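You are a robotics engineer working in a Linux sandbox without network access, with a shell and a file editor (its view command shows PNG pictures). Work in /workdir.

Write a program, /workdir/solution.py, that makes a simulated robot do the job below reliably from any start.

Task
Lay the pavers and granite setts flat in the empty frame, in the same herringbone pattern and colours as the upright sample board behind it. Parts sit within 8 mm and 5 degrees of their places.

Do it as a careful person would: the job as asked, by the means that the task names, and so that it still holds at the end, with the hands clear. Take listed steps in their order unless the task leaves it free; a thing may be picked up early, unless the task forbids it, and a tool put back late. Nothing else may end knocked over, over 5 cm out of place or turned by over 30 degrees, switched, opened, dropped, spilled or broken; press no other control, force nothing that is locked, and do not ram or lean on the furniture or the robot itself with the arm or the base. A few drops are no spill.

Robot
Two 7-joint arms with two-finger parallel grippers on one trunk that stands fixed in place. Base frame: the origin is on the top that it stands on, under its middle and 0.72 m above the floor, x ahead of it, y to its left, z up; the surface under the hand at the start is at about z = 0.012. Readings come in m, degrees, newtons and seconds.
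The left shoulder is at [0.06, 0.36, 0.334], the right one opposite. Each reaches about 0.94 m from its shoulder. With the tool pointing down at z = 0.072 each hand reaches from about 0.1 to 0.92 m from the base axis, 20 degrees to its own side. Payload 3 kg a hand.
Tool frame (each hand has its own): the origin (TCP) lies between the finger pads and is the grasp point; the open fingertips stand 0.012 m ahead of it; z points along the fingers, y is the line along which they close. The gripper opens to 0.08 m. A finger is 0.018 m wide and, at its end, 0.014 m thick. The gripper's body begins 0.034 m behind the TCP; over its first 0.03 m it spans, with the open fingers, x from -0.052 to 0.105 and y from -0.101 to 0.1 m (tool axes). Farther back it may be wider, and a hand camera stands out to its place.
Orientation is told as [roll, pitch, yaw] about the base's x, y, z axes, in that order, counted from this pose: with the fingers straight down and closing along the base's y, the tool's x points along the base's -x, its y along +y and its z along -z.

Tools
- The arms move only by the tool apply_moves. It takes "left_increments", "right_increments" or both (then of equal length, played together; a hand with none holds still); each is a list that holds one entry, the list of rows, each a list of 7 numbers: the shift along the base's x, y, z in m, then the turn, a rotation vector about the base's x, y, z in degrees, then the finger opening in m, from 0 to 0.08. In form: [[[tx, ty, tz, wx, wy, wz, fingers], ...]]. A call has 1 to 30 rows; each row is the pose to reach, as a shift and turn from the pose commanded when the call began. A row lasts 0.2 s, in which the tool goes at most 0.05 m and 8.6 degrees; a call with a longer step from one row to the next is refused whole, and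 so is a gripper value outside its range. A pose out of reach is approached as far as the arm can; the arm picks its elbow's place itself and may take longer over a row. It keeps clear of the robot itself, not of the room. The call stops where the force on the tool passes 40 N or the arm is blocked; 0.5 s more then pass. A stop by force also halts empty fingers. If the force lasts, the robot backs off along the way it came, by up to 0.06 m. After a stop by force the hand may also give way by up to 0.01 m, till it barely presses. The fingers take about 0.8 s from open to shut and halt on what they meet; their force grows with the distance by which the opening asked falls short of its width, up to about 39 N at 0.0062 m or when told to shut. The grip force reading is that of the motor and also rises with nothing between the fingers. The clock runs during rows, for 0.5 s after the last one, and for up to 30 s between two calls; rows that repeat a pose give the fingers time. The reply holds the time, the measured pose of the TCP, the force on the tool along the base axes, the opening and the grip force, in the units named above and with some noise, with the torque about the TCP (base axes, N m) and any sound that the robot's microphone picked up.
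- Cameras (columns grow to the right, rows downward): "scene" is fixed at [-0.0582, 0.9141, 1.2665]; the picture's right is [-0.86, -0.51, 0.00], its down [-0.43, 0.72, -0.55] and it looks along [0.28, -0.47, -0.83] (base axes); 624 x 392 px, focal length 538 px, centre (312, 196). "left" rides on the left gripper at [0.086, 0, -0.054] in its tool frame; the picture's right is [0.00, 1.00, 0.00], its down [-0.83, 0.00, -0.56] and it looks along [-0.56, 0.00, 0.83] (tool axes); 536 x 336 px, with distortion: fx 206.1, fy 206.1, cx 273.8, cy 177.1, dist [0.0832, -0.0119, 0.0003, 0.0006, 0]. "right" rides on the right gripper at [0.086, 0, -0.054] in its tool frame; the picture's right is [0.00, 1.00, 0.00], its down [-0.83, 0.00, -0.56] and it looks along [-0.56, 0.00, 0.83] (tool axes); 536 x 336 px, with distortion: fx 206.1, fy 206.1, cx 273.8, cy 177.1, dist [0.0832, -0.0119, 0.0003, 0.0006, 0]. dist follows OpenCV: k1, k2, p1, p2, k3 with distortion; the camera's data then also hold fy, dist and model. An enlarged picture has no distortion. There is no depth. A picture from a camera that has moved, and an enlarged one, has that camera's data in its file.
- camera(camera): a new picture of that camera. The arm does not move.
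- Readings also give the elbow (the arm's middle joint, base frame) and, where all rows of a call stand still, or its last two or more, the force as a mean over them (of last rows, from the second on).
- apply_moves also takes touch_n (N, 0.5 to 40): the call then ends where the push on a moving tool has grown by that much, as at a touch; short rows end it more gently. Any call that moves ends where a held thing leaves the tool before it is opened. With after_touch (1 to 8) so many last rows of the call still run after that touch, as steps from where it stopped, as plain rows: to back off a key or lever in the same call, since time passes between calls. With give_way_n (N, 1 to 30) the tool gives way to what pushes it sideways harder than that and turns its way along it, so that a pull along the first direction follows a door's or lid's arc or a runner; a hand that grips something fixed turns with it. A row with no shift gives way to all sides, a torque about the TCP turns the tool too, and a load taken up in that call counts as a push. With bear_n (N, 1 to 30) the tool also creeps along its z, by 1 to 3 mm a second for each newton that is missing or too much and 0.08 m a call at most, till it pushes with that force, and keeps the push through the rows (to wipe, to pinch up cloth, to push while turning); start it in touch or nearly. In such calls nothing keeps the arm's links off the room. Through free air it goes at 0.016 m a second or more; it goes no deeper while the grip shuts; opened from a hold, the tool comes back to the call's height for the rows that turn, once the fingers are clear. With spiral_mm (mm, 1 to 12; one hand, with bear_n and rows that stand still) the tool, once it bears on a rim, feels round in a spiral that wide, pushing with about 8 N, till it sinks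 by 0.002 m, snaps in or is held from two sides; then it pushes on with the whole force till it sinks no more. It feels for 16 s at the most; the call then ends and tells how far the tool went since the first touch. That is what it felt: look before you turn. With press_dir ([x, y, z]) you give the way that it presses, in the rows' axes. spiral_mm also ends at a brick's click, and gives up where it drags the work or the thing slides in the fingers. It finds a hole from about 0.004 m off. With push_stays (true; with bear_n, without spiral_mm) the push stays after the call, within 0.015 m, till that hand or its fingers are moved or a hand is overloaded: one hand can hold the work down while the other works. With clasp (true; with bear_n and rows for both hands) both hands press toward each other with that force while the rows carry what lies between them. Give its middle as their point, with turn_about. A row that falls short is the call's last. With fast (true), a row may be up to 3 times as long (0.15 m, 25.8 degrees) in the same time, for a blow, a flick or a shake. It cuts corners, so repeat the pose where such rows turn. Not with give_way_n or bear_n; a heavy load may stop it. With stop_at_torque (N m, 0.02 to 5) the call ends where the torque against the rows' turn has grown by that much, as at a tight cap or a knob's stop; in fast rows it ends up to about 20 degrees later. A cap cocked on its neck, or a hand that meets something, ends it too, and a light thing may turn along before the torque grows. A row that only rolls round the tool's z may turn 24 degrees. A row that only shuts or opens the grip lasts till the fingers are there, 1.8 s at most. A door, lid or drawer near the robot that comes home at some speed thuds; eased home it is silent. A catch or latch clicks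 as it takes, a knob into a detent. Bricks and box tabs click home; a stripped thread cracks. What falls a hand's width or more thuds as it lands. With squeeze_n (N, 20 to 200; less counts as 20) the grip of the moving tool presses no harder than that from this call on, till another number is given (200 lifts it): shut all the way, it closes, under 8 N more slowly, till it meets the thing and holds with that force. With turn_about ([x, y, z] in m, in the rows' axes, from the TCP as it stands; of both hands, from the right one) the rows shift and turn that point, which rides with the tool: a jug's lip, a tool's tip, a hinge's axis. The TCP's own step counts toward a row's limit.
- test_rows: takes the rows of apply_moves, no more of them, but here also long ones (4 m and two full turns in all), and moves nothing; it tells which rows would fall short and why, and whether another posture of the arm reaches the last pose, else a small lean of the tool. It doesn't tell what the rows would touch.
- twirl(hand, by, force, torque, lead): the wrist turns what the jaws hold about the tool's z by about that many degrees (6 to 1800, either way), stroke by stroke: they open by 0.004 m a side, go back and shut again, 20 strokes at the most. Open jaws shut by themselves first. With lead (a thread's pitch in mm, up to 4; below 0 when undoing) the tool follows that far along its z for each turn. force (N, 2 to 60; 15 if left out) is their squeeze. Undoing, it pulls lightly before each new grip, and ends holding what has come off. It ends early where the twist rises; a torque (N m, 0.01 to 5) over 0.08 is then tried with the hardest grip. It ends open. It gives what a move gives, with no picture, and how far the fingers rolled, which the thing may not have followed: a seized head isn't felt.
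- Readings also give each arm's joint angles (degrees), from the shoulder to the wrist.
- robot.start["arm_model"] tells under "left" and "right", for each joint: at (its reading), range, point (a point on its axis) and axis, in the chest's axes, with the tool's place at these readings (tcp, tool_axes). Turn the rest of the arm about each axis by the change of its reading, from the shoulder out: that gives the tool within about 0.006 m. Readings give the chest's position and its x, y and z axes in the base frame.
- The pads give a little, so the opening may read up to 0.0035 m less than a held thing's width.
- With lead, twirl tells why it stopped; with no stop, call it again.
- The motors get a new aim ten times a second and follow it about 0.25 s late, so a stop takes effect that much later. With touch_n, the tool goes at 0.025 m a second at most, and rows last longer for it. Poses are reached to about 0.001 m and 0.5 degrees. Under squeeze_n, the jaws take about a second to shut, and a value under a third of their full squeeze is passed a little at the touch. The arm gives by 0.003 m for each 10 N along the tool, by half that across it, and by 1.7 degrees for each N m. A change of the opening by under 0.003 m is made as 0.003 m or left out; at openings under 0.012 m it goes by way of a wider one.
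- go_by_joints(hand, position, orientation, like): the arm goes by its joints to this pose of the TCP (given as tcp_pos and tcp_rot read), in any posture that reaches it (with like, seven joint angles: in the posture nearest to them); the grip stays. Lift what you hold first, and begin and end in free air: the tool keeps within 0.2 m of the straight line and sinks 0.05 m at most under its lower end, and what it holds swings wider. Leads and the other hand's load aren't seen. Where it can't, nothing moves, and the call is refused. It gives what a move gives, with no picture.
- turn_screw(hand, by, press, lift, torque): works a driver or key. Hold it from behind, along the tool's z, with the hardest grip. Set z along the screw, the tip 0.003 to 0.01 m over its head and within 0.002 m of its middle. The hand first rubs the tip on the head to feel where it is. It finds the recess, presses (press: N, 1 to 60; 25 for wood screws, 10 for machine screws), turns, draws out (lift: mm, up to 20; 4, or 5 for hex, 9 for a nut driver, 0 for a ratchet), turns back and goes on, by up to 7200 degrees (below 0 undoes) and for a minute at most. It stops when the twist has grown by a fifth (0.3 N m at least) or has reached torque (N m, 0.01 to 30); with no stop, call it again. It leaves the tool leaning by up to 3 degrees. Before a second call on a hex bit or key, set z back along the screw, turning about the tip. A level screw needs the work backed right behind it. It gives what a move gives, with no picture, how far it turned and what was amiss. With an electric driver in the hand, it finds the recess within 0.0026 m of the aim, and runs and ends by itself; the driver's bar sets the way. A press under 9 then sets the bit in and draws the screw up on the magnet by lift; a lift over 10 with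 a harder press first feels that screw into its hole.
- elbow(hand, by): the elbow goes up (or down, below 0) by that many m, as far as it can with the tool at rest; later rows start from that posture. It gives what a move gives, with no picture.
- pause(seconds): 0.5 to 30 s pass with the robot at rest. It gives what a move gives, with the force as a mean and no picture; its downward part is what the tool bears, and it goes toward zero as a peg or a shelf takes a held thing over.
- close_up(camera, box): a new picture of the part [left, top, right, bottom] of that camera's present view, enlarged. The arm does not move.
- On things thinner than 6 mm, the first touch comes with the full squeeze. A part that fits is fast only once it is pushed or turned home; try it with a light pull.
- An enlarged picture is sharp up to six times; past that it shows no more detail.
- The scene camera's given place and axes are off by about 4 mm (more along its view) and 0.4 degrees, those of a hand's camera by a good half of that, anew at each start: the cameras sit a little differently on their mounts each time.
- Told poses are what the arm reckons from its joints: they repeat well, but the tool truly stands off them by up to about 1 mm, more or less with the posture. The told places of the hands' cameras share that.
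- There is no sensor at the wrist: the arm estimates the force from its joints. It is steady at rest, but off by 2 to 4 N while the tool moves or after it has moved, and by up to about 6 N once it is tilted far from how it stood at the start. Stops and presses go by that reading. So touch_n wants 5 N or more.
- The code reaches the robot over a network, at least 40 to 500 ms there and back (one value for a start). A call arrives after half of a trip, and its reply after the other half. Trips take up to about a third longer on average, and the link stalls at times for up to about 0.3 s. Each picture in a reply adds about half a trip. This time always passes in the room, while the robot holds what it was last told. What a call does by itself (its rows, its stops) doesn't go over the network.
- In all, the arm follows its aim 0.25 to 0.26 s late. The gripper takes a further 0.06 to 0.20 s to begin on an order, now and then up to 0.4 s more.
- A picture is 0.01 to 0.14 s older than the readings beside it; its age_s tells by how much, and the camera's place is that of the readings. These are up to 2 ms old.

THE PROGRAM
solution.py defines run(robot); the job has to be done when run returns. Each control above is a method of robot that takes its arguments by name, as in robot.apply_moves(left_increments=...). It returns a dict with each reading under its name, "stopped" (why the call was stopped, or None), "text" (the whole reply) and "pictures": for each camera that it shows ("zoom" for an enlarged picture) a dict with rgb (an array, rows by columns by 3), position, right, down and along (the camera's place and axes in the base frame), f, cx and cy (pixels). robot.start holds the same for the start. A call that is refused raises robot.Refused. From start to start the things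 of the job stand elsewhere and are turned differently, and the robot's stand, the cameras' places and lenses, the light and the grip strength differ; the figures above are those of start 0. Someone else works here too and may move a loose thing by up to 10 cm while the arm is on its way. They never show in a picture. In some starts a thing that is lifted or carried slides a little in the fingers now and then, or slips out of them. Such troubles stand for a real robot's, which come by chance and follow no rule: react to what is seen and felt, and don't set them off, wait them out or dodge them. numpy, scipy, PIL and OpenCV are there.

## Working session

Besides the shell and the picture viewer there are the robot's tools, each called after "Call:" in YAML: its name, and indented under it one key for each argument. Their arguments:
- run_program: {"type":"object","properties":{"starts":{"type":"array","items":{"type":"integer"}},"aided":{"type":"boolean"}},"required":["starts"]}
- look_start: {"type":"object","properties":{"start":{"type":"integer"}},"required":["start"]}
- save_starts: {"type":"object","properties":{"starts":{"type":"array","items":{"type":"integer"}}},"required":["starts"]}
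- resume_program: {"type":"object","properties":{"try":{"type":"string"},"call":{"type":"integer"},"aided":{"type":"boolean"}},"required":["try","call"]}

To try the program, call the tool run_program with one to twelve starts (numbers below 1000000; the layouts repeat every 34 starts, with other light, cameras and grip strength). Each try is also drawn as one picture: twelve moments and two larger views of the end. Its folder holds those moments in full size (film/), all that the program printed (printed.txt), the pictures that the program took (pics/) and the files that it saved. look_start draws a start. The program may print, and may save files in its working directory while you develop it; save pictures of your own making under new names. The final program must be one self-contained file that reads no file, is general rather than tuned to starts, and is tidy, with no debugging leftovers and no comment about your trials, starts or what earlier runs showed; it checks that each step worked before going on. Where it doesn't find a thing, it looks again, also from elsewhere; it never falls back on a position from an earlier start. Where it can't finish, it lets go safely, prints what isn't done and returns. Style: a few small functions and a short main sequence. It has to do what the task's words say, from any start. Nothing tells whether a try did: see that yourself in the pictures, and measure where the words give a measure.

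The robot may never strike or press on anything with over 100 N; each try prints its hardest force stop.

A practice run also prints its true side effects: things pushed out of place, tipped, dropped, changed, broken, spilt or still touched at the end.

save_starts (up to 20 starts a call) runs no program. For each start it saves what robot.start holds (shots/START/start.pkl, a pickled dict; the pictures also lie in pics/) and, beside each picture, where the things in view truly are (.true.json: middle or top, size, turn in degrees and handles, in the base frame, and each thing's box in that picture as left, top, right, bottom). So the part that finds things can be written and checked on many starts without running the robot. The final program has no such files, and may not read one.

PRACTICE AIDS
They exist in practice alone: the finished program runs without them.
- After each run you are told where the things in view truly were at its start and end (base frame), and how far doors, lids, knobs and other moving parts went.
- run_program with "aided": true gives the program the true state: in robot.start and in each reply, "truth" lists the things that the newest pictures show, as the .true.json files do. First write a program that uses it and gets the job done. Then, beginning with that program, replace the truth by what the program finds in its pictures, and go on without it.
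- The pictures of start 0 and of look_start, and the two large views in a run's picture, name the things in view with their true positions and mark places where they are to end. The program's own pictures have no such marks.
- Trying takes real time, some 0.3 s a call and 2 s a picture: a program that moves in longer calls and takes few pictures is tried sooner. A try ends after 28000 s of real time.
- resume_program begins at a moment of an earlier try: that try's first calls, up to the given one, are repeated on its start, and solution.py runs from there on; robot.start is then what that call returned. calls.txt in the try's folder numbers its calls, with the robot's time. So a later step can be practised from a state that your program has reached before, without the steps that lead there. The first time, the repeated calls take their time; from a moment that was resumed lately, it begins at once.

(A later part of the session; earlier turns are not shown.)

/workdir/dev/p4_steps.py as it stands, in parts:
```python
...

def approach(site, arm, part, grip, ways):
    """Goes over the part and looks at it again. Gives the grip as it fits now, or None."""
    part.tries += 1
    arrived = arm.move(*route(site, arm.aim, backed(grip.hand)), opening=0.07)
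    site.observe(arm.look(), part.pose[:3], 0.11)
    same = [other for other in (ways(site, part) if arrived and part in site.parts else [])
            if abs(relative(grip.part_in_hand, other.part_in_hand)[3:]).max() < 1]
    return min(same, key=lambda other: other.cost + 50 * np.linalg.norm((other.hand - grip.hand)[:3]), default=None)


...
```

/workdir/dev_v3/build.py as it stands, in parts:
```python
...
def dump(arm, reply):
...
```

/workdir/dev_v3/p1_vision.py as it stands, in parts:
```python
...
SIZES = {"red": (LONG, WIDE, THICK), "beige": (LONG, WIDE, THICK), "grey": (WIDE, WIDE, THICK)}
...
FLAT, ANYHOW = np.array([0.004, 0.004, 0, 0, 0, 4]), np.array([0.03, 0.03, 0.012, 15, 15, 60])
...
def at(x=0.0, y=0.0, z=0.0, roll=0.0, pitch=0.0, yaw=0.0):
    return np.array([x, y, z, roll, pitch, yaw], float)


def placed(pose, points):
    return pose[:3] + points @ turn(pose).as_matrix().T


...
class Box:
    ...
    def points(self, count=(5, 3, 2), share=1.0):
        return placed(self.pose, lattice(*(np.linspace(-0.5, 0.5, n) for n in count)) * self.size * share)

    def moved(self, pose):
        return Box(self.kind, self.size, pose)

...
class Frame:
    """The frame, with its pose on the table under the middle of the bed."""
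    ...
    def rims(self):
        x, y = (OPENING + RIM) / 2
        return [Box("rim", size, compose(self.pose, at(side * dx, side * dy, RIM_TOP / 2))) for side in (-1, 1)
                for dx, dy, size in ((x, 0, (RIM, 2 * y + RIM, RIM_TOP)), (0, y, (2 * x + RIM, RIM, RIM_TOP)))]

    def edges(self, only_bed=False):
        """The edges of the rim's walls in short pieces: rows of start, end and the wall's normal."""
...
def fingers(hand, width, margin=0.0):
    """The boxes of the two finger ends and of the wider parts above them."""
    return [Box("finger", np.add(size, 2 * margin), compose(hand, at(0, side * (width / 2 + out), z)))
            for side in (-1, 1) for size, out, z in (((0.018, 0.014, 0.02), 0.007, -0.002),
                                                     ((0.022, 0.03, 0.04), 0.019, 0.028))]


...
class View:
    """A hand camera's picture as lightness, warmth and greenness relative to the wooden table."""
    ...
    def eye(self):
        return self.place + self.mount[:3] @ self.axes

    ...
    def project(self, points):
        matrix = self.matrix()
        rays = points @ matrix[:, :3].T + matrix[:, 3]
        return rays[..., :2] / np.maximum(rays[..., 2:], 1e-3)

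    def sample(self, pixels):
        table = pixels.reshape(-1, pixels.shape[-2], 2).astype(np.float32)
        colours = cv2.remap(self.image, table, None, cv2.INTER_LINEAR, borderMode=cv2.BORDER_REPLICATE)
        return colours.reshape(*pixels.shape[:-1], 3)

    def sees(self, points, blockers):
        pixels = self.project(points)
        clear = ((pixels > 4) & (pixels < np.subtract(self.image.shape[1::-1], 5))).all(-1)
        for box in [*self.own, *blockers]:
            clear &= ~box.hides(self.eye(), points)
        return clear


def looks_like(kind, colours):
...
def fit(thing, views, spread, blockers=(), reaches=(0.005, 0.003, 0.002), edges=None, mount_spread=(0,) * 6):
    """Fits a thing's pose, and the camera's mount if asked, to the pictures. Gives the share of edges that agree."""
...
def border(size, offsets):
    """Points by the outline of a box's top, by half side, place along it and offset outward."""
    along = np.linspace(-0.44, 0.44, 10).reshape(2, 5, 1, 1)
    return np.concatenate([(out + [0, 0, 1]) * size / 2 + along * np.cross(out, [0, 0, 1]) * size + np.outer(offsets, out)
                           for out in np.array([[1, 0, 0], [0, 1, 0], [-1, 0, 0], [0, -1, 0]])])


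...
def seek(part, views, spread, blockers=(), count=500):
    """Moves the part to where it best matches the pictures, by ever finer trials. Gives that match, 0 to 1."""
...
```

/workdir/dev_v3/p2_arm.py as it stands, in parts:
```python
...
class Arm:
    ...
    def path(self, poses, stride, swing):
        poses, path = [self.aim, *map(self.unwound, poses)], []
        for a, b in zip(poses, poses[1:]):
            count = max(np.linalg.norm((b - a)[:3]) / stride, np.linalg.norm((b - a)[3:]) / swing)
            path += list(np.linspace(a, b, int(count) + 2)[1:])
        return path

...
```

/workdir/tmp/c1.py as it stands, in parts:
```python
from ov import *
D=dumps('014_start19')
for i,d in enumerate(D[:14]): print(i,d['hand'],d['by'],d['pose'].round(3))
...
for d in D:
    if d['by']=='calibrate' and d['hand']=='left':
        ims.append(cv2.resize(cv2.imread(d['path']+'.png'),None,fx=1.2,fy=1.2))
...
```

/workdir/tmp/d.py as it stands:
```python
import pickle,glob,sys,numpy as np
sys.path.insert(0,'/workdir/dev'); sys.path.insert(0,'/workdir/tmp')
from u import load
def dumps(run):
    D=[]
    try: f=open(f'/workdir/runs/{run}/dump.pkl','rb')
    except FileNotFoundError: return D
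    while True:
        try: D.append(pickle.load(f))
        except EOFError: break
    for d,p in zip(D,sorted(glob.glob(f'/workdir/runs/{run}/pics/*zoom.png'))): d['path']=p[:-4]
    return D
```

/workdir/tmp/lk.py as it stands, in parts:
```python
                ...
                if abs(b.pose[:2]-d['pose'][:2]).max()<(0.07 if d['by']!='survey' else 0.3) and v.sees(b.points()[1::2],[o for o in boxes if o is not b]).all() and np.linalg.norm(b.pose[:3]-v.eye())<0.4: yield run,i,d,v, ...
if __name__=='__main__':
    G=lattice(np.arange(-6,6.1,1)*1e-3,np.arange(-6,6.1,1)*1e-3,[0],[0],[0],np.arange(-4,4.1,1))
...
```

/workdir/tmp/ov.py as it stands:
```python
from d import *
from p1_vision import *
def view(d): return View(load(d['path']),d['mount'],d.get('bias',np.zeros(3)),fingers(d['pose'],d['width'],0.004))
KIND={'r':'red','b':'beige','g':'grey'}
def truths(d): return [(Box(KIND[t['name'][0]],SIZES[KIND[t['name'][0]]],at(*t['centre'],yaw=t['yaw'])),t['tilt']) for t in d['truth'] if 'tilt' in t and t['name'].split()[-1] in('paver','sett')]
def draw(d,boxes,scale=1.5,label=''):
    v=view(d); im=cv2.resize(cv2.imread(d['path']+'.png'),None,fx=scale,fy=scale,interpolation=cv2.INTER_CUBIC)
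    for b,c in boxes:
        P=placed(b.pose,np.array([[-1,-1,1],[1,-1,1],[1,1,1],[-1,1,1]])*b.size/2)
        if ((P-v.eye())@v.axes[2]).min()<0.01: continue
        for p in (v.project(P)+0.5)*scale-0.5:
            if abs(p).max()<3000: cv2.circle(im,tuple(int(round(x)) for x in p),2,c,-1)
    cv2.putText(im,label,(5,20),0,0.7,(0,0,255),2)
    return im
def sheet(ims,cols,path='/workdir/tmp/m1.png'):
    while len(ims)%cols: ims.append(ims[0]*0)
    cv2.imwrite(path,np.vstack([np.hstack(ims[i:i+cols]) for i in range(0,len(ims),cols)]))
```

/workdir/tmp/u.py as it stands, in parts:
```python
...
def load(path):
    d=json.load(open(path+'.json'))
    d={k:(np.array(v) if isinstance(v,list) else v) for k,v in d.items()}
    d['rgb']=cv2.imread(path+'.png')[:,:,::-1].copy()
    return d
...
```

View /workdir/tmp/m1.png

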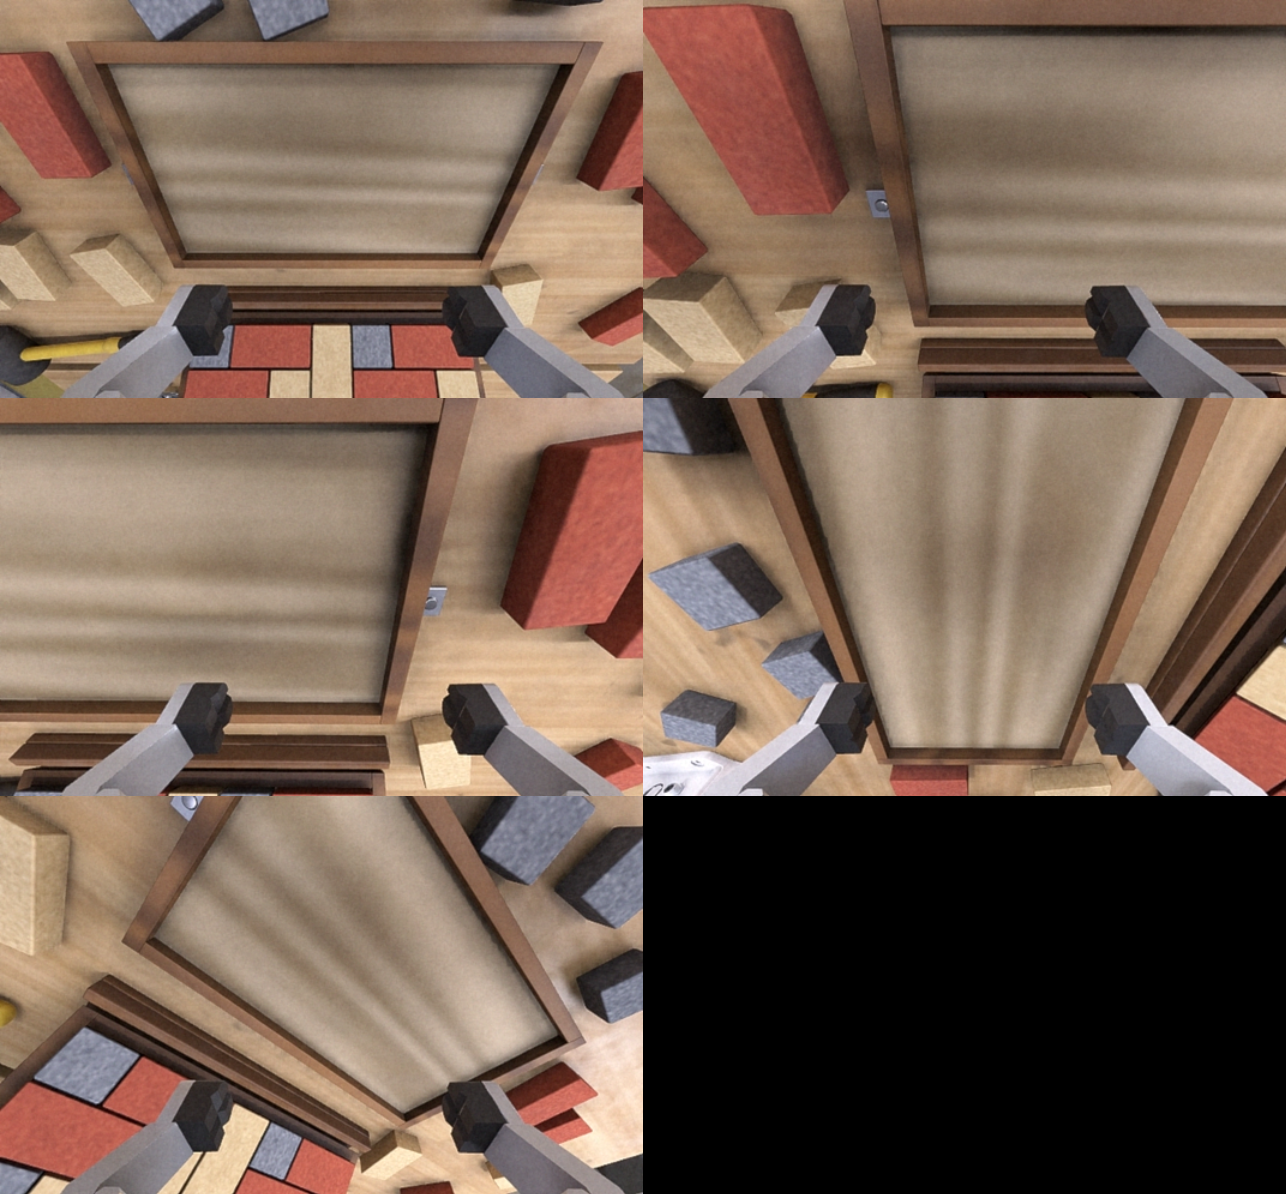

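```bash
cd /workdir/tmp && cat > c2.py <<'E'
from ov import *
np.set_printoptions(precision=2,suppress=True,linewidth=200)
def cal_views(run,hand):
    D=dumps(run); m=np.zeros(6)
    vs=[View(load(d['path']),m,np.zeros(3),fingers(d['pose'],d['width'],0.004)) for d in D if d['by']=='calibrate' and d['hand']==hand][:5]
    return vs,m
if __name__=='__main__':
    vs,m=cal_views('014_start19','left')
    frame=Frame(at(0.4245,-0.0502))
    spread = np.array([0.001, 0.001, 0.0025, 0.002, 0.002, 0.002])
    for k in range(3):
        a=fit(frame, vs, 2 * FLAT, frame.rims(), (0.012, 0.006, 0.003), frame.edges(True), spread)
        print('bed',a,frame.pose*[1e3,1e3,1e3,1,1,1],m*1e3)
    for k in range(4):
        a = fit(frame, vs, 2 * FLAT, frame.rims(), (0.003, 0.002), None, spread / 3)
        print('all',a,frame.pose*[1e3,1e3,1e3,1,1,1],m*1e3)
    for k in range(4):
        a = fit(frame, vs, 2 * FLAT, frame.rims(), (0.003, 0.002), None, spread)
        print('all+',a,frame.pose*[1e3,1e3,1e3,1,1,1],m*1e3)
E
python3 c2.py
```

```text
bed 1.0 [426.54 -49.23   0.     0.     0.    -0.09] [-0.86 -1.92  1.75 -2.25  2.04  0.59]
bed 0.9886363636363636 [425.86 -49.58   0.     0.     0.     0.02] [-2.86  2.09  8.19 -3.36  4.28  2.42]
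bed 0.9886363636363636 [425.91 -49.54   0.     0.     0.     0.04] [-2.84  2.36  8.32 -3.98  4.17  2.62]
all 0.9942196531791907 [425.79 -49.54   0.     0.     0.     0.04] [-2.99  2.24  8.52 -3.88  3.83  2.44]
all 0.9942196531791907 [425.77 -49.56   0.     0.     0.     0.05] [-3.06  2.17  8.5  -3.76  3.65  2.43]
all 0.9942196531791907 [425.75 -49.57   0.     0.     0.     0.05] [-3.11  2.13  8.48 -3.66  3.54  2.47]
all 0.9942196531791907 [425.74 -49.58   0.     0.     0.     0.05] [-3.13  2.1   8.47 -3.59  3.46  2.52]
all+ 0.9942196531791907 [425.72 -49.6    0.     0.     0.     0.07] [-3.21  2.01  8.44 -3.39  3.24  2.73]
all+ 0.9942196531791907 [425.72 -49.61   0.     0.     0.     0.07] [-3.23  1.99  8.43 -3.34  3.17  2.81]
all+ 0.9942196531791907 [425.71 -49.61   0.     0.     0.     0.08] [-3.24  1.98  8.43 -3.32  3.15  2.83]
all+ 0.9942196531791907 [425.71 -49.61   0.     0.     0.     0.08] [-3.24  1.98  8.43 -3.32  3.14  2.84]
```

```bash
cd /workdir/tmp && cat > c3.py <<'E'
from c2 import *
import os,sys,time
runs=sorted(os.path.basename(p) for p in glob.glob('/workdir/runs/01[34]_*'))
spread = np.array([0.001, 0.001, 0.0025, 0.002, 0.002, 0.002])
def errs(run,hand,m,bias):
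    E=[]
    D=[d for d in dumps(run) if d['hand']==hand and d['by'] in('check','approach')][::3]
    for d in D:
        v=View(load(d['path']),m,bias,fingers(d['pose'],d['width'],0.004))
        T=[b for b,t in truths(d) if t==0]
        for b in T:
            if abs(b.pose[:2]-d['pose'][:2]).max()<0.08 and v.sees(b.points()[1::2],[o for o in T if o is not b]).mean()>0.75:
                c=b.moved(b.pose); s=seek(c,[v],FLAT,[o for o in T if o is not b],200)
                if s>0.55: E.append((c.pose-b.pose)[:2]*1e3)
    E=np.array(E); return f"n{len(E)} mean{E.mean(0)} rms{np.sqrt((E**2).sum(1).mean()):.2f} max{np.linalg.norm(E,axis=1).max():.1f}"
for run in runs[int(sys.argv[1])::2]:
    D=dumps(run); f0=[d['frame'] for d in D if d['frame'] is not None][0]; true=np.array([0.425,round(f0[1]/0.05)*0.05,0])
    for hand in('right','left'):
        for mode in (0,1):
            vs,m=cal_views(run,hand); frame=Frame(f0.copy()); t=time.time()
            if mode==0:
                fit(frame, vs, 2 * FLAT, frame.rims(), (0.012, 0.006, 0.003), frame.edges(True), spread)
                a=fit(frame, vs, 2 * FLAT, frame.rims(), (0.003, 0.002), None, spread / 3)
            else:
                for k in range(3): fit(frame, vs, 2 * FLAT, frame.rims(), (0.012, 0.006, 0.003), frame.edges(True), spread)
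                a=fit(frame, vs, 2 * FLAT, frame.rims(), (0.003, 0.002), None, spread)
            t=time.time()-t
            print(run,hand,mode,round(a,3),(frame.pose[:2]-true[:2])*1e3,round(frame.pose[5],2),m*1e3,errs(run,hand,m,frame.pose[:3]-true),f'{t:.1f}s',flush=True)
E
(python3 c3.py 0 > c3a.txt 2>&1 & python3 c3.py 1 > c3b.txt 2>&1; wait); cat c3a.txt c3b.txt
```

```text
013_start12 right 0 1.0 [ 0.33 -1.32] 0.05 [-1.46  1.21 -3.23 -2.28  0.56  0.19] n12 mean[-0.68  0.17] rms1.05 max1.8 0.1s
013_start12 right 1 1.0 [ 0.33 -1.32] 0.06 [-1.54  1.13 -3.25 -2.05  0.2   0.33] n12 mean[-0.71  0.11] rms1.06 max1.8 0.2s
013_start12 left 0 0.988 [-1.21 -0.35] 0.05 [ 1.04  1.41 -0.81 -2.6  -1.01  0.37] n9 mean[-0.22  0.42] rms0.75 max1.5 0.1s
013_start12 left 1 0.988 [-1.18 -0.32] 0.07 [ 0.95  1.6  -0.71 -3.   -1.47  0.6 ] n9 mean[-0.15  0.35] rms0.65 max1.3 0.2s
013_start5 right 0 1.0 [ 0.16 -0.61] -0.05 [ 1.14  0.93 -0.77  1.22 -3.14 -5.37] n14 mean[ 0.01 -0.  ] rms0.88 max1.9 0.1s
013_start5 right 1 1.0 [ 0.13 -0.58] -0.07 [ 1.19  0.81 -0.8   1.49 -3.   -5.74] n14 mean[-0.01  0.  ] rms0.87 max1.8 0.2s
013_start5 left 0 0.994 [0.38 0.18] 0.06 [-1.3  -0.53  1.63 -3.54  0.17  1.3 ] n9 mean[ 0.23 -0.38] rms0.83 max1.5 0.1s
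013_start5 left 1 0.994 [0.32 0.11] 0.09 [-1.49 -0.72  1.55 -3.13 -0.38  1.69] n9 mean[ 0.22 -0.24] rms0.83 max1.3 0.2s
014_start13 right 0 1.0 [-0.2  -0.22] 0.03 [ 1.34  3.58  1.6  -7.48  2.03 -0.1 ] n16 mean[-0.11  0.13] rms0.98 max2.8 0.1s
014_start13 right 1 1.0 [-0.18 -0.22] 0.01 [ 1.43  3.69  1.65 -7.74  2.43 -0.31] n16 mean[-0.07  0.17] rms0.99 max2.8 0.2s
014_start13 left 0 0.994 [0.6 0.6] 0.0 [ 0.37  2.34  1.61  1.52  3.38 -1.69] n5 mean[-0.21  0.45] rms0.84 max1.2 0.1s
014_start13 left 1 0.994 [0.64 0.68] -0.07 [ 0.68  2.4   1.65  1.49  4.41 -2.68] n5 mean[-0.18  0.4 ] rms0.75 max1.0 0.2s
014_start15 right 0 1.0 [-0.53 -0.04] 0.06 [ 0.04 -0.71  5.22 -1.45 -5.65 -0.33] n16 mean[-0.45  0.12] rms1.27 max2.9 0.1s
014_start15 right 1 1.0 [-0.57 -0.02] 0.1 [-0.08 -0.89  5.16 -0.98 -6.19  0.12] n16 mean[-0.47  0.06] rms1.32 max2.9 0.2s
014_start15 left 0 0.994 [0.6  0.43] -0.02 [-0.09  0.98 -3.    0.66  1.36  3.7 ] n9 mean[-0.44  0.28] rms0.97 max1.3 0.1s
014_start15 left 1 0.994 [0.58 0.41] 0.02 [-0.25  0.99 -2.98  0.64  0.79  4.29] n9 mean[-0.48  0.18] rms0.96 max1.3 0.2s
014_start17 right 0 1.0 [0.39 1.04] -0.02 [ 1.3   2.24 -0.1  -0.28  0.85  0.64] n13 mean[-0.26  0.42] rms1.51 max4.8 0.1s
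014_start17 right 1 1.0 [0.4  1.03] -0.04 [ 1.34  2.37 -0.06 -0.6   1.03  0.45] n13 mean[-0.23  0.14] rms0.79 max1.4 0.2s
014_start17 left 0 0.988 [ 0.86 -0.81] -0.06 [-1.49  2.77  2.52  1.33  3.22 -4.43] n5 mean[-0.16  0.31] rms0.58 max0.9 0.1s
014_start17 left 1 0.988 [ 0.84 -0.8 ] -0.08 [-1.51  2.62  2.49  1.8   3.21 -4.8 ] n5 mean[-0.19  0.29] rms0.60 max0.9 0.2s
014_start19 right 0 1.0 [-0.33 -0.35] 0.01 [-1.39  2.17  3.28 -1.24 -0.45  0.18] n30 mean[-0.41  0.35] rms1.02 max3.2 0.1s
014_start19 right 1 1.0 [-0.25 -0.43] 0.04 [-1.61  2.38  3.4  -1.58 -1.04  0.55] n30 mean[-0.35  0.42] rms1.01 max3.4 0.2s
014_start19 left 0 0.873 [-1.14 -1.78] -0.1 [-3.01 -1.67  2.48 -0.75  2.37  1.13] n22 mean[0.51 4.66] rms5.89 max7.8 0.1s
014_start19 left 1 0.994 [0.74 0.41] 0.06 [-3.16  2.07  8.46 -3.52  3.38  2.64] n22 mean[-0.06  0.28] rms0.72 max1.3 0.2s
013_start3 right 0 1.0 [-0.2  -0.28] -0.06 [-1.02  2.57  0.12  0.71  1.83 -0.63] n17 mean[-0.43  0.26] rms1.21 max3.5 0.1s
013_start3 right 1 1.0 [-0.18 -0.29] -0.09 [-1.03  2.63  0.17  0.63  1.92 -1.12] n17 mean[-0.4   0.26] rms1.21 max3.5 0.2s
013_start3 left 0 1.0 [-0.13  0.54] -0.03 [ 1.13 -0.25 -3.14 -4.92  2.2   0.03] n9 mean[-0.52  0.32] rms1.15 max2.2 0.1s
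013_start3 left 1 1.0 [-0.15  0.54] -0.05 [ 1.18 -0.35 -3.18 -4.7   2.46 -0.24] n9 mean[-0.39  0.33] rms1.17 max2.2 0.2s
013_start9 right 0 1.0 [-0.54 -0.19] -0.06 [-0.96  3.75  3.51 -0.06  0.53  3.27] n18 mean[-0.1   0.08] rms0.61 max1.0 0.1s
013_start9 right 1 1.0 [-0.48 -0.27] -0.02 [-1.15  4.    3.64 -0.6  -0.01  3.92] n18 mean[0.14 0.17] rms0.93 max2.7 0.2s
013_start9 left 0 0.994 [0.96 0.55] 0.13 [-0.19  0.89 -7.91 -0.89 -2.29 -7.11] n6 mean[-0.49  0.89] rms1.26 max1.7 0.1s
013_start9 left 1 0.994 [0.99 0.69] 0.12 [-0.38  1.34 -7.73 -2.07 -3.11 -7.47] n6 mean[-0.45  0.51] rms0.98 max1.4 0.2s
014_start14 right 0 1.0 [0.83 0.39] 0.13 [ 1.32  1.27 -1.82 -2.35  3.5  -0.38] n13 mean[-0.41  0.05] rms0.82 max1.6 0.1s
014_start14 right 1 1.0 [0.86 0.39] 0.05 [ 1.62  1.48 -1.7  -2.71  4.75 -1.39] n13 mean[-0.4   0.16] rms0.80 max1.3 0.2s
014_start14 left 0 0.994 [-0.05 -0.53] -0.06 [ 1.37  0.1   1.38 -2.43  1.26 -0.52] n9 mean[-0.29  0.15] rms0.81 max1.2 0.1s
014_start14 left 1 0.994 [ 0.   -0.48] -0.09 [ 1.52  0.25  1.45 -2.75  1.72 -0.97] n9 mean[-0.27  0.04] rms0.81 max1.2 0.2s
014_start16 right 0 1.0 [0.49 0.19] 0.09 [ 0.37  0.03 -0.53 -0.05  0.29 -0.52] n12 mean[-0.17  0.53] rms1.58 max4.3 0.1s
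014_start16 right 1 1.0 [0.4  0.26] 0.07 [ 0.55 -0.27 -0.65  0.61  0.72 -0.81] n12 mean[-0.26  0.45] rms1.48 max3.9 0.2s
014_start16 left 0 0.982 [ 1.   -0.77] -0.03 [-0.87  0.9   1.28 -1.51  0.17 -0.52] n9 mean[0.02 0.58] rms0.96 max1.3 0.1s
014_start16 left 1 0.982 [ 1.03 -0.77] 0.0 [-1.02  1.32  1.4  -2.69 -0.41 -0.32] n9 mean[-0.01  0.38] rms0.81 max1.1 0.2s
014_start18 right 0 1.0 [-0.57 -0.98] -0.08 [-2.68  0.96 -0.04  1.06 -0.6  -0.53] n14 mean[0.48 0.2 ] rms0.73 max1.0 0.1s
014_start18 right 1 1.0 [-0.6  -0.95] -0.07 [-2.7   0.79 -0.11  1.47 -0.8  -0.43] n14 mean[0.38 0.17] rms0.65 max0.9 0.2s
014_start18 left 0 0.986 [0.67 1.17] -0.06 [-0.86  0.06 -4.45 -1.3  -0.94 -0.76] n10 mean[-0.24  0.15] rms0.91 max1.4 0.1s
014_start18 left 1 0.994 [0.67 1.27] -0.05 [-1.37  0.26 -4.51 -2.   -2.6  -0.96] n10 mean[-0.37 -0.06] rms0.86 max1.4 0.2s
014_start4 right 0 1.0 [-0.43 -0.5 ] -0.04 [-1.47 -0.62  1.01 -2.76 -2.75 -4.9 ] n10 mean[-0.27  0.18] rms1.08 max2.7 0.1s
014_start4 right 1 1.0 [-0.45 -0.46] -0.01 [-1.63 -0.92  0.89 -1.92 -3.48 -4.65] n10 mean[-0.27  0.03] rms1.10 max2.6 0.2s
014_start4 left 0 0.994 [ 1.45 -0.15] 0.13 [-2.48 -0.02  2.43 -1.85 -2.28 -2.53] n8 mean[-0.87  0.64] rms1.43 max2.5 0.1s
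014_start4 left 1 1.0 [ 1.52 -0.06] 0.14 [-2.58  0.39  2.61 -2.84 -2.84 -2.64] n8 mean[-0.73  0.46] rms1.19 max2.2 0.2s
```

```bash
cd /workdir/tmp && cat > c4.py <<'E'
from c2 import *
import os,sys,time
runs=sorted(os.path.basename(p) for p in glob.glob('/workdir/runs/01[34]_*'))
spread = np.array([0.001, 0.001, 0.0025, 0.002, 0.002, 0.002])
rng=np.random.default_rng(int(sys.argv[1]))
def cal(frame,vs,mode):
    if mode==0:
        for k in range(3): fit(frame, vs, 2 * FLAT, frame.rims(), (0.012, 0.006, 0.003), frame.edges(True), spread)
    if mode==1:
        for k in range(3): fit(frame, vs, 2 * FLAT, frame.rims(), (0.012, 0.012, 0.006, 0.003), frame.edges(True), 2*spread)
    if mode==2:
        fit(frame, vs, 2 * FLAT, frame.rims(), (0.02,0.012, 0.012, 0.006,0.006, 0.003), frame.edges(True), 3*spread)
    return fit(frame, vs, 2 * FLAT, frame.rims(), (0.003, 0.002), None, spread)
R={0:[],1:[],2:[]}
for run in runs[int(sys.argv[1])::2]:
    D=dumps(run); f0=[d['frame'] for d in D if d['frame'] is not None][0]
    for hand in('right','left'):
        vs,m=cal_views(run,hand); frame=Frame(f0.copy()); cal(frame,vs,0); m0=m.copy(); p0=frame.pose.copy()
        for k in range(12):
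            dm=rng.normal(size=6)*[.003,.003,.006,.006,.006,.006]; dp=rng.normal(size=6)*[.004,.004,0,0,0,.5]
            for mode in R:
                m[:]=m0+dm; frame=Frame(p0+dp); a=cal(frame,vs,mode)
                e=np.linalg.norm((frame.pose-p0)[:2])*1e3; R[mode].append((a,e,np.linalg.norm((m-m0)[:3])*1e3))
for mode,r in R.items():
    r=np.array(r); print(mode,len(r),'bad',(r[:,2]>3).sum(),'agree of bad',np.sort(r[r[:,2]>3,0])[-8:],'min agree good',r[r[:,2]<=3,0].min(),'pct',np.percentile(r[:,1],[50,90,99]),np.percentile(r[:,2],[50,90,99]))
E
(python3 c4.py 0 > c3a.txt 2>&1 & python3 c4.py 1 > c3b.txt 2>&1; wait); cat c3a.txt c3b.txt
```

```text
0 144 bad 5 agree of bad [0.47 0.55 0.64 0.68 0.73] min agree good 0.7202797202797203 pct [0.02 0.06 5.72] [0.07 0.2  7.15]
1 144 bad 8 agree of bad [0.56 0.57 0.57 0.6  0.62 0.66 0.77 0.85] min agree good 0.9881656804733728 pct [0.01 0.05 8.86] [0.04 0.49 8.65]
2 144 bad 8 agree of bad [0.54 0.61 0.62 0.64 0.65 0.65 0.77 0.8 ] min agree good 0.7828571428571428 pct [0.04 0.2  8.19] [0.19 0.86 8.5 ]
0 144 bad 4 agree of bad [0.53 0.59 0.6  0.9 ] min agree good 0.7687861271676301 pct [0.02 0.06 5.9 ] [0.08 0.25 7.87]
1 144 bad 3 agree of bad [0.51 0.83 0.9 ] min agree good 0.7697841726618705 pct [0.01 0.06 6.54] [0.06 0.27 8.29]
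2 144 bad 11 agree of bad [0.54 0.61 0.61 0.64 0.64 0.68 0.72 0.88] min agree good 0.7637795275590551 pct [0.06 0.46 7.42] [ 0.22  1.04 12.02]
```

```bash
cd /workdir && grep -B12 -A6 "passed its limit" runs/014_start4/log.txt | cut -c1-230; echo; grep -B9 -A14 "passed its limit" runs/014_start18/log.txt | cut -c1-230
```

```text
  left to [0.3646 -0.2096 0.0255 0 0 -12.89] 0.064 err [-0.1017 0.0719 0.2 0 -0.2 -0.1068] w 0.0638 [-0.6, 1.6, 1.5]  277.4
  left to [0.3646 -0.2096 0.0255 0 0 -12.89] 0 err [-0.1017 0.1719 0.3 -0.1 -0.1 -0.1068] w 0.0499 [-2.5, 2.5, 1.0]  279.3
  picture 45
  gripped 0.74 TRUE [-0.5 -0.4  0.3  0. ] t0
  left to [0.3646 -0.2096 0.0915 0 0 -12.89] 0 err [-0.1017 0.1719 -0.6 0 -0.1 -0.1068] w 0.0499 [0.4, -0.6, -2.6]  280.7
  left to [0.3998 0.227 0.0915 0 0 -90.08] 0 err [0.441 0.315 -0.2 -0.1 0 0.1785] w 0.0499 [-2.0, -1.1, -2.5]  284.4
  picture 46
  held 0.77 [-0.3997 -0 0.3855 -0 -0.2688 0] TRUE [-0.7 -0.3  0.2  0.1] t0
  lower [-7 -5] 0.018500000000000003
  left to [0.3928 0.2215 0.0751 0 0.2688 -90.08] 0 err [-0.1584 0.0622 0.5875 -0.1 -0.2688 0.1785] w 0.0499 [-0.9, -0.3, -2.7]  286.5
  left to [0.4008 0.2275 0.0556 0 0.2688 -90.08] 0 err [-0.3584 -0.0378 -0.1125 -0.1 -0.2688 0.2785] w 0.0499 [-3.1, 0.7, -0.7]  289.1
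  left to [0.3998 0.2265 0.0556 0 0.2688 -90.08] 0 err [0.2416 -0.0378 -0.2125 0.3 0.0312 -0.2215] w 0.0499 [-0.2, -0.4, -2.2]  290.3
  left to [0.3999 0.2265 0.0556 0.06 0.275 -90.12] 0.0579 err [0.5933 -0.1302 -0.77 0.34 0.025 -0.1772] w 0.0499 [-2.2, 0.3, 7.7] STOP 1 (left hand): the force on the tool passed its limit at 40 N (the readings 291.1
  left to [0.4005 0.2264 0.13 0.4 0.3 -90.3] 0.0579 err [-0.7 0.2 0 0 -0.1 0] w 0.0578 [0.1, 1.3, 2.1]  292.3
  left to [0.4003 0.2264 0.13 0.4 0.28 -90.3] 0.08 err [-0.56 0.16 -0.1 -0 -0.08 0] w 0.0797 [0.1, 1.3, 2.1]  293.6
  picture 47
  kept beige [0.4759 0.2543 0.027 0 0 0.0859] 0.9 TRUE [-2.1  0.3  0.   0.1] t0
  kept grey [0.501 0.203 0.027 0 0 0.3776] 0.9 
  kept red [0.3988 0.2274 0.027 0 0 -90.71] 0.89 TRUE [-1.2  0.4  0.   0.3] t0

CHOOSE presses left beige [0.5766 0.2874 0.015 0 0 92.08] grip [0 0 -0.0275 0 0 135] 0.014 1.0 to [0.5366 0.3474 0.015 0 0 92.08]
MOVE shifts
  left to [0.5766 0.2874 0.1325 0 0 -42.92] 0.07 err [0.4561 -0.7667 -0.1 -0.3 -0.1 0.222] w 0.0698 [-1.2, 0.1, 0.0]  420.2
  picture 59
  kept beige [0.4776 0.2032 0.027 0 0 -0.0649] 0.94 TRUE [-0.4  0.2 -0.  -0.1] t0
  kept beige [0.5772 0.2884 0.015 0 0 92.21] 0.86 TRUE [-0.8  0.4  0.   0.2] t0
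  kept grey [0.5037 0.2557 0.027 0 0 0.2842] 0.85 
  left to [0.5772 0.2884 0.0505 0 0 -42.79] 0.014 err [-0.1271 0.1562 0 0 -0.2 0.0912] w 0.014 [0.9, -0.7, 1.6]  422.3
  left to [0.5772 0.2884 0.0365 0 0 -42.79] 0.014 err [-0.3271 -0.0438 5.7 0 -0.1 0.0912] w 0.014 [0.4, 0.1, 1.6] STOP 13 (left hand): the force on the tool changed by as much as was asked; the  425.5
  left to [0.5373 0.3458 0.0422 0 -0.1 -42.95] 0.014 err [16.12 -23.18 -0.1 0 0 0.2478] w 0.014 [0.9, -0.6, 0.1] STOP 17 (left hand): the force on the tool passed its limit at 40 N (the reading 429.5
  left to [0.5535 0.3226 0.13 0 -0.1 -42.7] 0.014 err [0.5 0.1 0.2 0 -0.1 0] w 0.014 [0.1, -1.1, -0.2]  431.0
  left to [0.5536 0.3227 0.13 0 -0.12 -42.7] 0.08 err [0.6 0.18 -0.04 0 -0.08 0] w 0.0799 [0.0, -1.3, 0.0]  432.9
  picture 60
  kept beige [0.4776 0.203 0.027 0 0 -0.2439] 0.93 TRUE [-0.4 -0.  -0.  -0.2] t0
  kept beige [0.4266 0.2571 0.027 0 0 180.2] 0.85 TRUE [-1.4  0.1 -0.   0.2] t0
  kept grey [0.5038 0.2557 0.027 0 0 -0.2664] 0.85 
  new beige [0.5656 0.3152 0.015 0 0 96.22] 0.75 TRUE [-0.4  0.2  0.   0.2] t0
  lost beige [0.5259 0.3473 0.015 0 0 103.6] 0.19 
PUT beige [0.2723 10.67 0 0 0 11.5] False left 7
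CHOOSE grips left beige [0.5656 0.3152 0.015 0 0 96.22] grip [0.0245 0 -0.0105 0 0 -180] 0.064 0.92 to [0.4252 0.0481 0.027 0 0 179.9]
MOVE layings
  left to [0.5629 0.3395 0.1155 0 0 -83.78] 0.07 err [0.2544 -0.255 -0 0.1 -0.2 -0.0176] w 0.0698 [-0.3, 1.4, 0.2]  437.3
  picture 61
  kept beige [0.5657 0.3146 0.015 0 0 95.95] 0.8 TRUE [-0.3 -0.4  0.  -0. ] t0
```

```bash
cd /workdir && grep -n -B22 -A30 "lost beige .0.7423" runs/014_start14/log.txt | grep -v " to \[" | cut -c1-200; echo; grep -n -B10 -A45 "lost grey .0.1341" runs/014_start17/log.txt | grep -v "t to \[" | cut -c1-200
```

```text
394-  picture 64
395-  held 0.73 [-0.3189 -0 0.3885 -0 -0.091 -0] TRUE [-0.6 -0.5  1.  -1.6] t0
396-  lower [-6 -7] 0.0205
403-  picture 65
404-  kept beige [0.3771 0.0508 0.027 0 0 -179.7] 0.92 TRUE [ 0.1 -0.2  0.   0.3] t0
405-  kept red [0.4013 0.126 0.027 0 0 -89.43] 0.9 TRUE [ 0.3 -1.   0.  -0.4] t0
406-  kept red [0.4529 0.0777 0.027 0 0 89.39] 0.83 TRUE [-1.1  0.7  0.  -0.6] t0
407-  kept beige [0.4257 -0.0001 0.027 0 0 0.0216] 0.83 TRUE [ 0.7 -0.1  0.   1. ] t0
408-  kept red [0.5054 0.025 0.027 0 0 -89.69] 0.78 TRUE [ 1.4 -0.   0.   0.3] t0
409-PUT beige [-1.181 0.4124 0 0 0 -0.1917] True left 6
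411-MOVE layings
413-  picture 66
414:  lost beige [0.7423 -0.2259 0.015 0 0 91.08] 0.11 
416-MISSING [] []
417-PUT beige [264.8 -175.1 -12 0 0 -89.13] False left 6
420-MOVE shifts
422-  picture 67
423-  kept beige [0.6438 0.304 0.015 0 0 -5.845] 0.79 TRUE [0.8 1.  0.  0.2] t0
429-  picture 68
430-  kept beige [0.6428 0.3411 0.015 0 0 -14.79] 0.7 TRUE [0.8 1.1 0.  0.2] t0
431-PUT beige [-0.3217 -2.934 0 0 0 -9.031] True left 6
433-MOVE layings
435-  picture 69
436-  lost beige [0.6427 0.3408 0.015 0 0 -14.78] 0.52 TRUE [0.7 0.8 0.  0.2] t0
439-  picture 70
440-  new beige [0.6427 0.3405 0.015 0 0 -15.04] 0.59 TRUE [ 0.7  0.5  0.  -0. ] t0
441-PUT beige [167.4 391.9 -12 0 0 -14.99] False left 6
443-MOVE layings

475-  picture 73
476-  kept grey [0.2153 0.2388 0.015 0 0 -13.69] 0.81 TRUE [-0.7  0.8  0.  -0.7] t0
477-  kept grey [0.1342 0.211 0.015 0 0 -28.56] 0.8 TRUE [0.2 1.  0.  0.4] t0
481-  picture 74
482-  kept grey [0.2154 0.2387 0.015 0 0 -13.17] 0.81 TRUE [-0.6  0.7  0.  -0.2] t0
483:  lost grey [0.1341 0.2114 0.015 0 0 -29.38] 0.52 TRUE [ 0.1  1.4  0.  -0.4] t0
485-  picture 75
486-  kept grey [0.216 0.2388 0.015 0 0 -13.15] 0.8 TRUE [-0.   0.8  0.  -0.2] t0
488-  picture 76
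489-  kept grey [0.2153 0.2388 0.015 0 0 -13.27] 0.8 TRUE [-0.7  0.8  0.  -0.3] t0
490-  SEARCH grey [0.2155 0.2382 0.0155 -1.535 1.061 -13.66] 0.74 TRUE [-0.5  0.2  0.5 -0.7] t0
491-MISSING [] [('granite sett', [0.134, 0.21, 0.015], -119.0, 0)]
492-PUT grey [-291.4 -236.4 -12 0 0 -13.28] True left 4
493-CHOOSE presses right grey [0.2155 0.2382 0.0155 -1.535 1.061 -13.66] grip [0 0 -0.0275 0 0 -135] 0.014 0.22 to [0.2755 0.2982 0.0155 -1.535 1.061 -13.66]
494-MOVE shifts
496-  picture 77
497-  kept grey [0.2155 0.2384 0.015 0 0 -13.43] 0.81 TRUE [-0.5  0.4  0.  -0.4] t0
498-  lost grey [0.2154 0.2379 0.0155 -1.535 1.061 -12.54] 0.81 TRUE [-0.6 -0.1  0.5  0.5] t0
501-  picture 78
502-  kept grey [0.2156 0.2385 0.015 0 0 -13.14] 0.81 TRUE [-0.4  0.5  0.  -0.1] t0
503-  new grey [0.1344 0.2104 0.015 0 0 -26.13] 0.67 TRUE [0.4 0.4 0.  2.9] t0
504-PUT grey [-44.11 -72.8 -2.768 -0.0211 -0.0299 1.122] False left 4
507-CHOOSE grips right grey [0.2156 0.2385 0.015 0 0 -13.14] grip [0 0 -0.0105 0 0 -180] 0.064 0.0 to [0.4517 -0.0526 0.027 0 0 -180]
508-MOVE layings
511-  picture 79
512-  kept grey [0.2163 0.2388 0.015 0 0 -12.93] 0.83 TRUE [0.3 0.8 0.  0.1] t0
516-  picture 80
517-  gripped 0.46 TRUE [0.1 0.9 0.2 0.2] t0
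521-  picture 81
522-  held 0.62 [-0.386 -0 0.3762 0 -0.7025 -0] TRUE [0.8 0.6 0.1 0. ] t0
523-  lower [-5 -6] 0.018500000000000003
```

```bash
cd /workdir/tmp && grep -n "0.7423" ../runs/014_start14/log.txt | cut -c1-150; grep -n -B8 "new beige .0.7423" ../runs/014_start14/log.txt | grep picture; cat > c5.py <<'E'
from ov import *
ims=[]
def add(run,i):
    d=dumps(run)[i]; ims.append(draw(d,[(Box(*p),(0,255,0)) for p in d['parts']],1.2,f'{run} {i}'))
import sys
for a in sys.argv[1:]:
    r,i=a.split(':'); add(r,int(i))
sheet(ims,2)
E
python3 c5.py 014_start14:66 014_start14:69 014_start17:74 014_start17:75 014_start17:76 014_start18:60
```

```text
414:  lost beige [0.7423 -0.2259 0.015 0 0 91.08] 0.11 
```

View /workdir/tmp/m1.png

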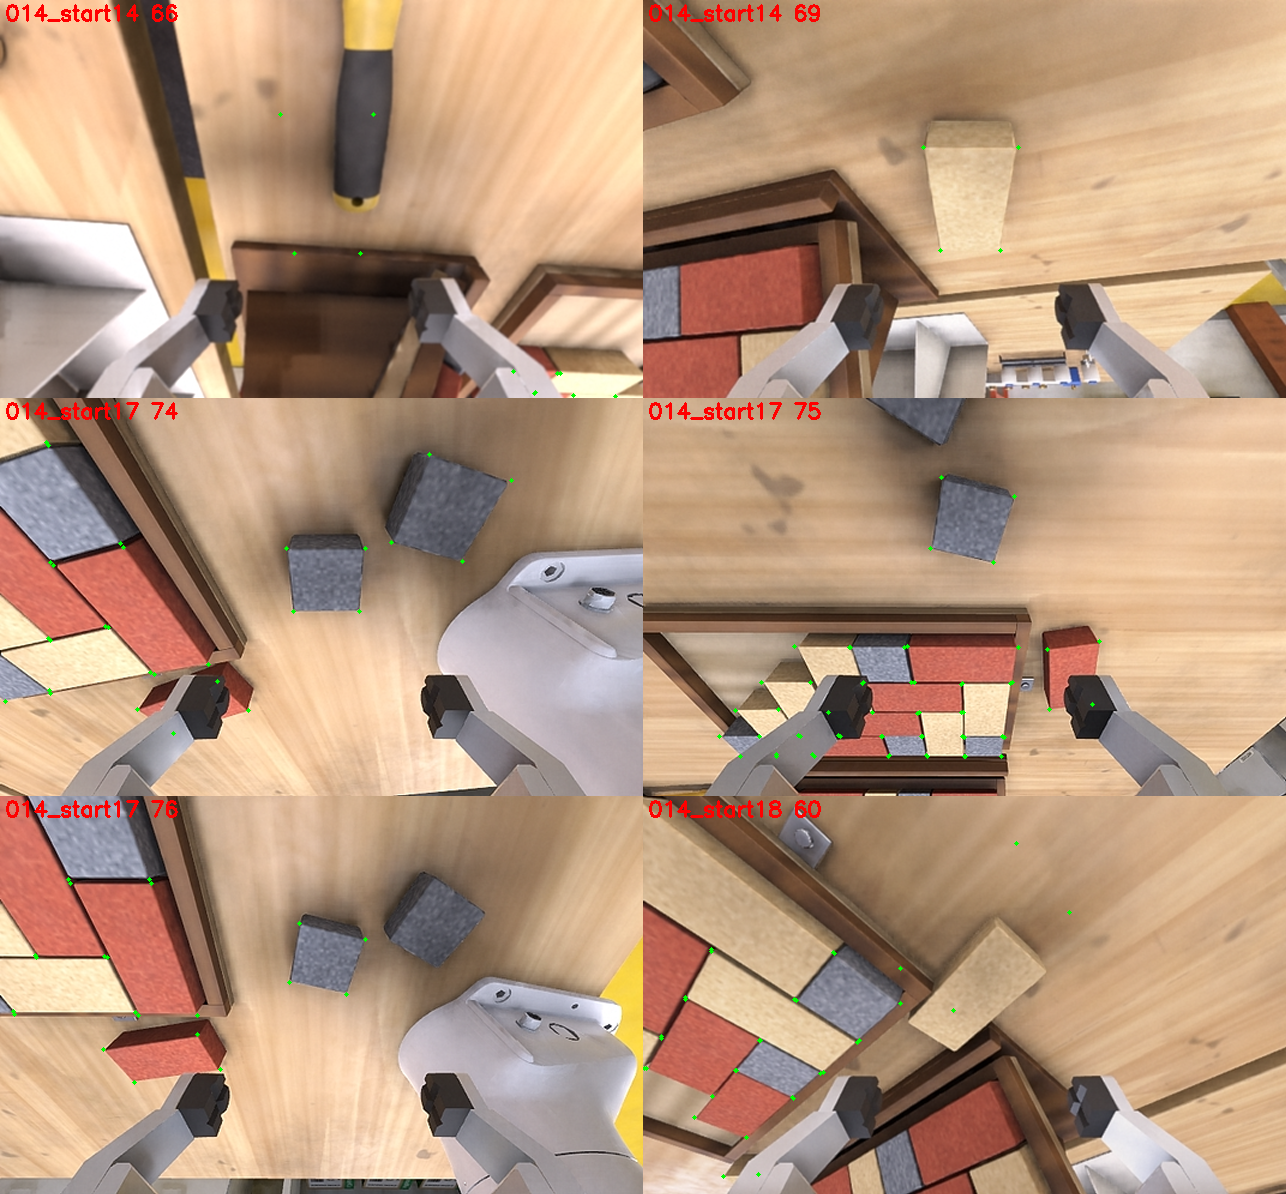

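```bash
cd /workdir/tmp && cat > c6.py <<'E'
from ov import *
import os,pickle
np.set_printoptions(precision=2,suppress=True,linewidth=200)
runs=sorted(os.path.basename(p) for p in glob.glob('/workdir/runs/01[0-4]_*'))
C={k:[] for k in list(SIZES)+['wood','bed']}
rng=np.random.default_rng(0)
for run in runs:
    for i,d in enumerate(dumps(run)):
        if d['by'] not in('check','approach','survey') or 'path' not in d or d['frame'] is None: continue
        v=view(d); TT=truths(d); T=[b for b,t in TT]; fr=Frame(d['frame'])
        for b,t in TT:
            if t==0 and np.linalg.norm(b.pose[:3]-v.eye())<0.4:
                P=placed(b.pose,border(b.size,[-0.009]))[:,:,0]
                ok=v.sees(P[:,2],[o for o in T if o is not b])&v.sees(P[:,0],[])&v.sees(P[:,4],[])
                if ok.mean()>0.75: C[b.kind]+=list(v.sample(v.project(P)).mean(1)[ok])
pickle.dump(C,open('c6.pkl','wb'))
for k in SIZES:
    c=np.array(C[k]); print(k,len(c),'pass',looks_like(k,c).mean().round(4)); print(np.percentile(c,[0.1,1,5,50,95,99,99.9],axis=0).T)
E
python3 c6.py
```

```text
Traceback (most recent call last):
  File "/workdir/tmp/c6.py", line 9, in <module>
    if d['by'] not in('check','approach','survey') or 'path' not in d or d['frame'] is None: continue
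                                                                         ~^^^^^^^^^
KeyError: 'frame'
```

```bash
cd /workdir/tmp && sed -i "s/d\['frame'\] is None: continue/d.get('frame') is None: continue/" c6.py && python3 c6.py
```

```text
red 5469 pass 1.0
[[-0.72 -0.61 -0.54 -0.33 -0.12 -0.07  0.  ]
 [ 0.28  0.3   0.33  0.39  0.45  0.49  0.53]
 [-0.57 -0.55 -0.54 -0.51 -0.47 -0.45 -0.41]]
beige 5238 pass 0.991
[[-0.2  -0.08 -0.01  0.18  0.35  0.4   0.44]
 [-0.28 -0.2  -0.13 -0.05  0.01  0.03  0.05]
 [-0.08  0.01  0.02  0.04  0.08  0.13  0.16]]
grey 4988 pass 0.9962
[[-0.63 -0.52 -0.36 -0.09  0.11  0.18  0.23]
 [-0.56 -0.54 -0.53 -0.49 -0.44 -0.41 -0.29]
 [-0.22 -0.16 -0.15 -0.12 -0.1  -0.09 -0.08]]
```

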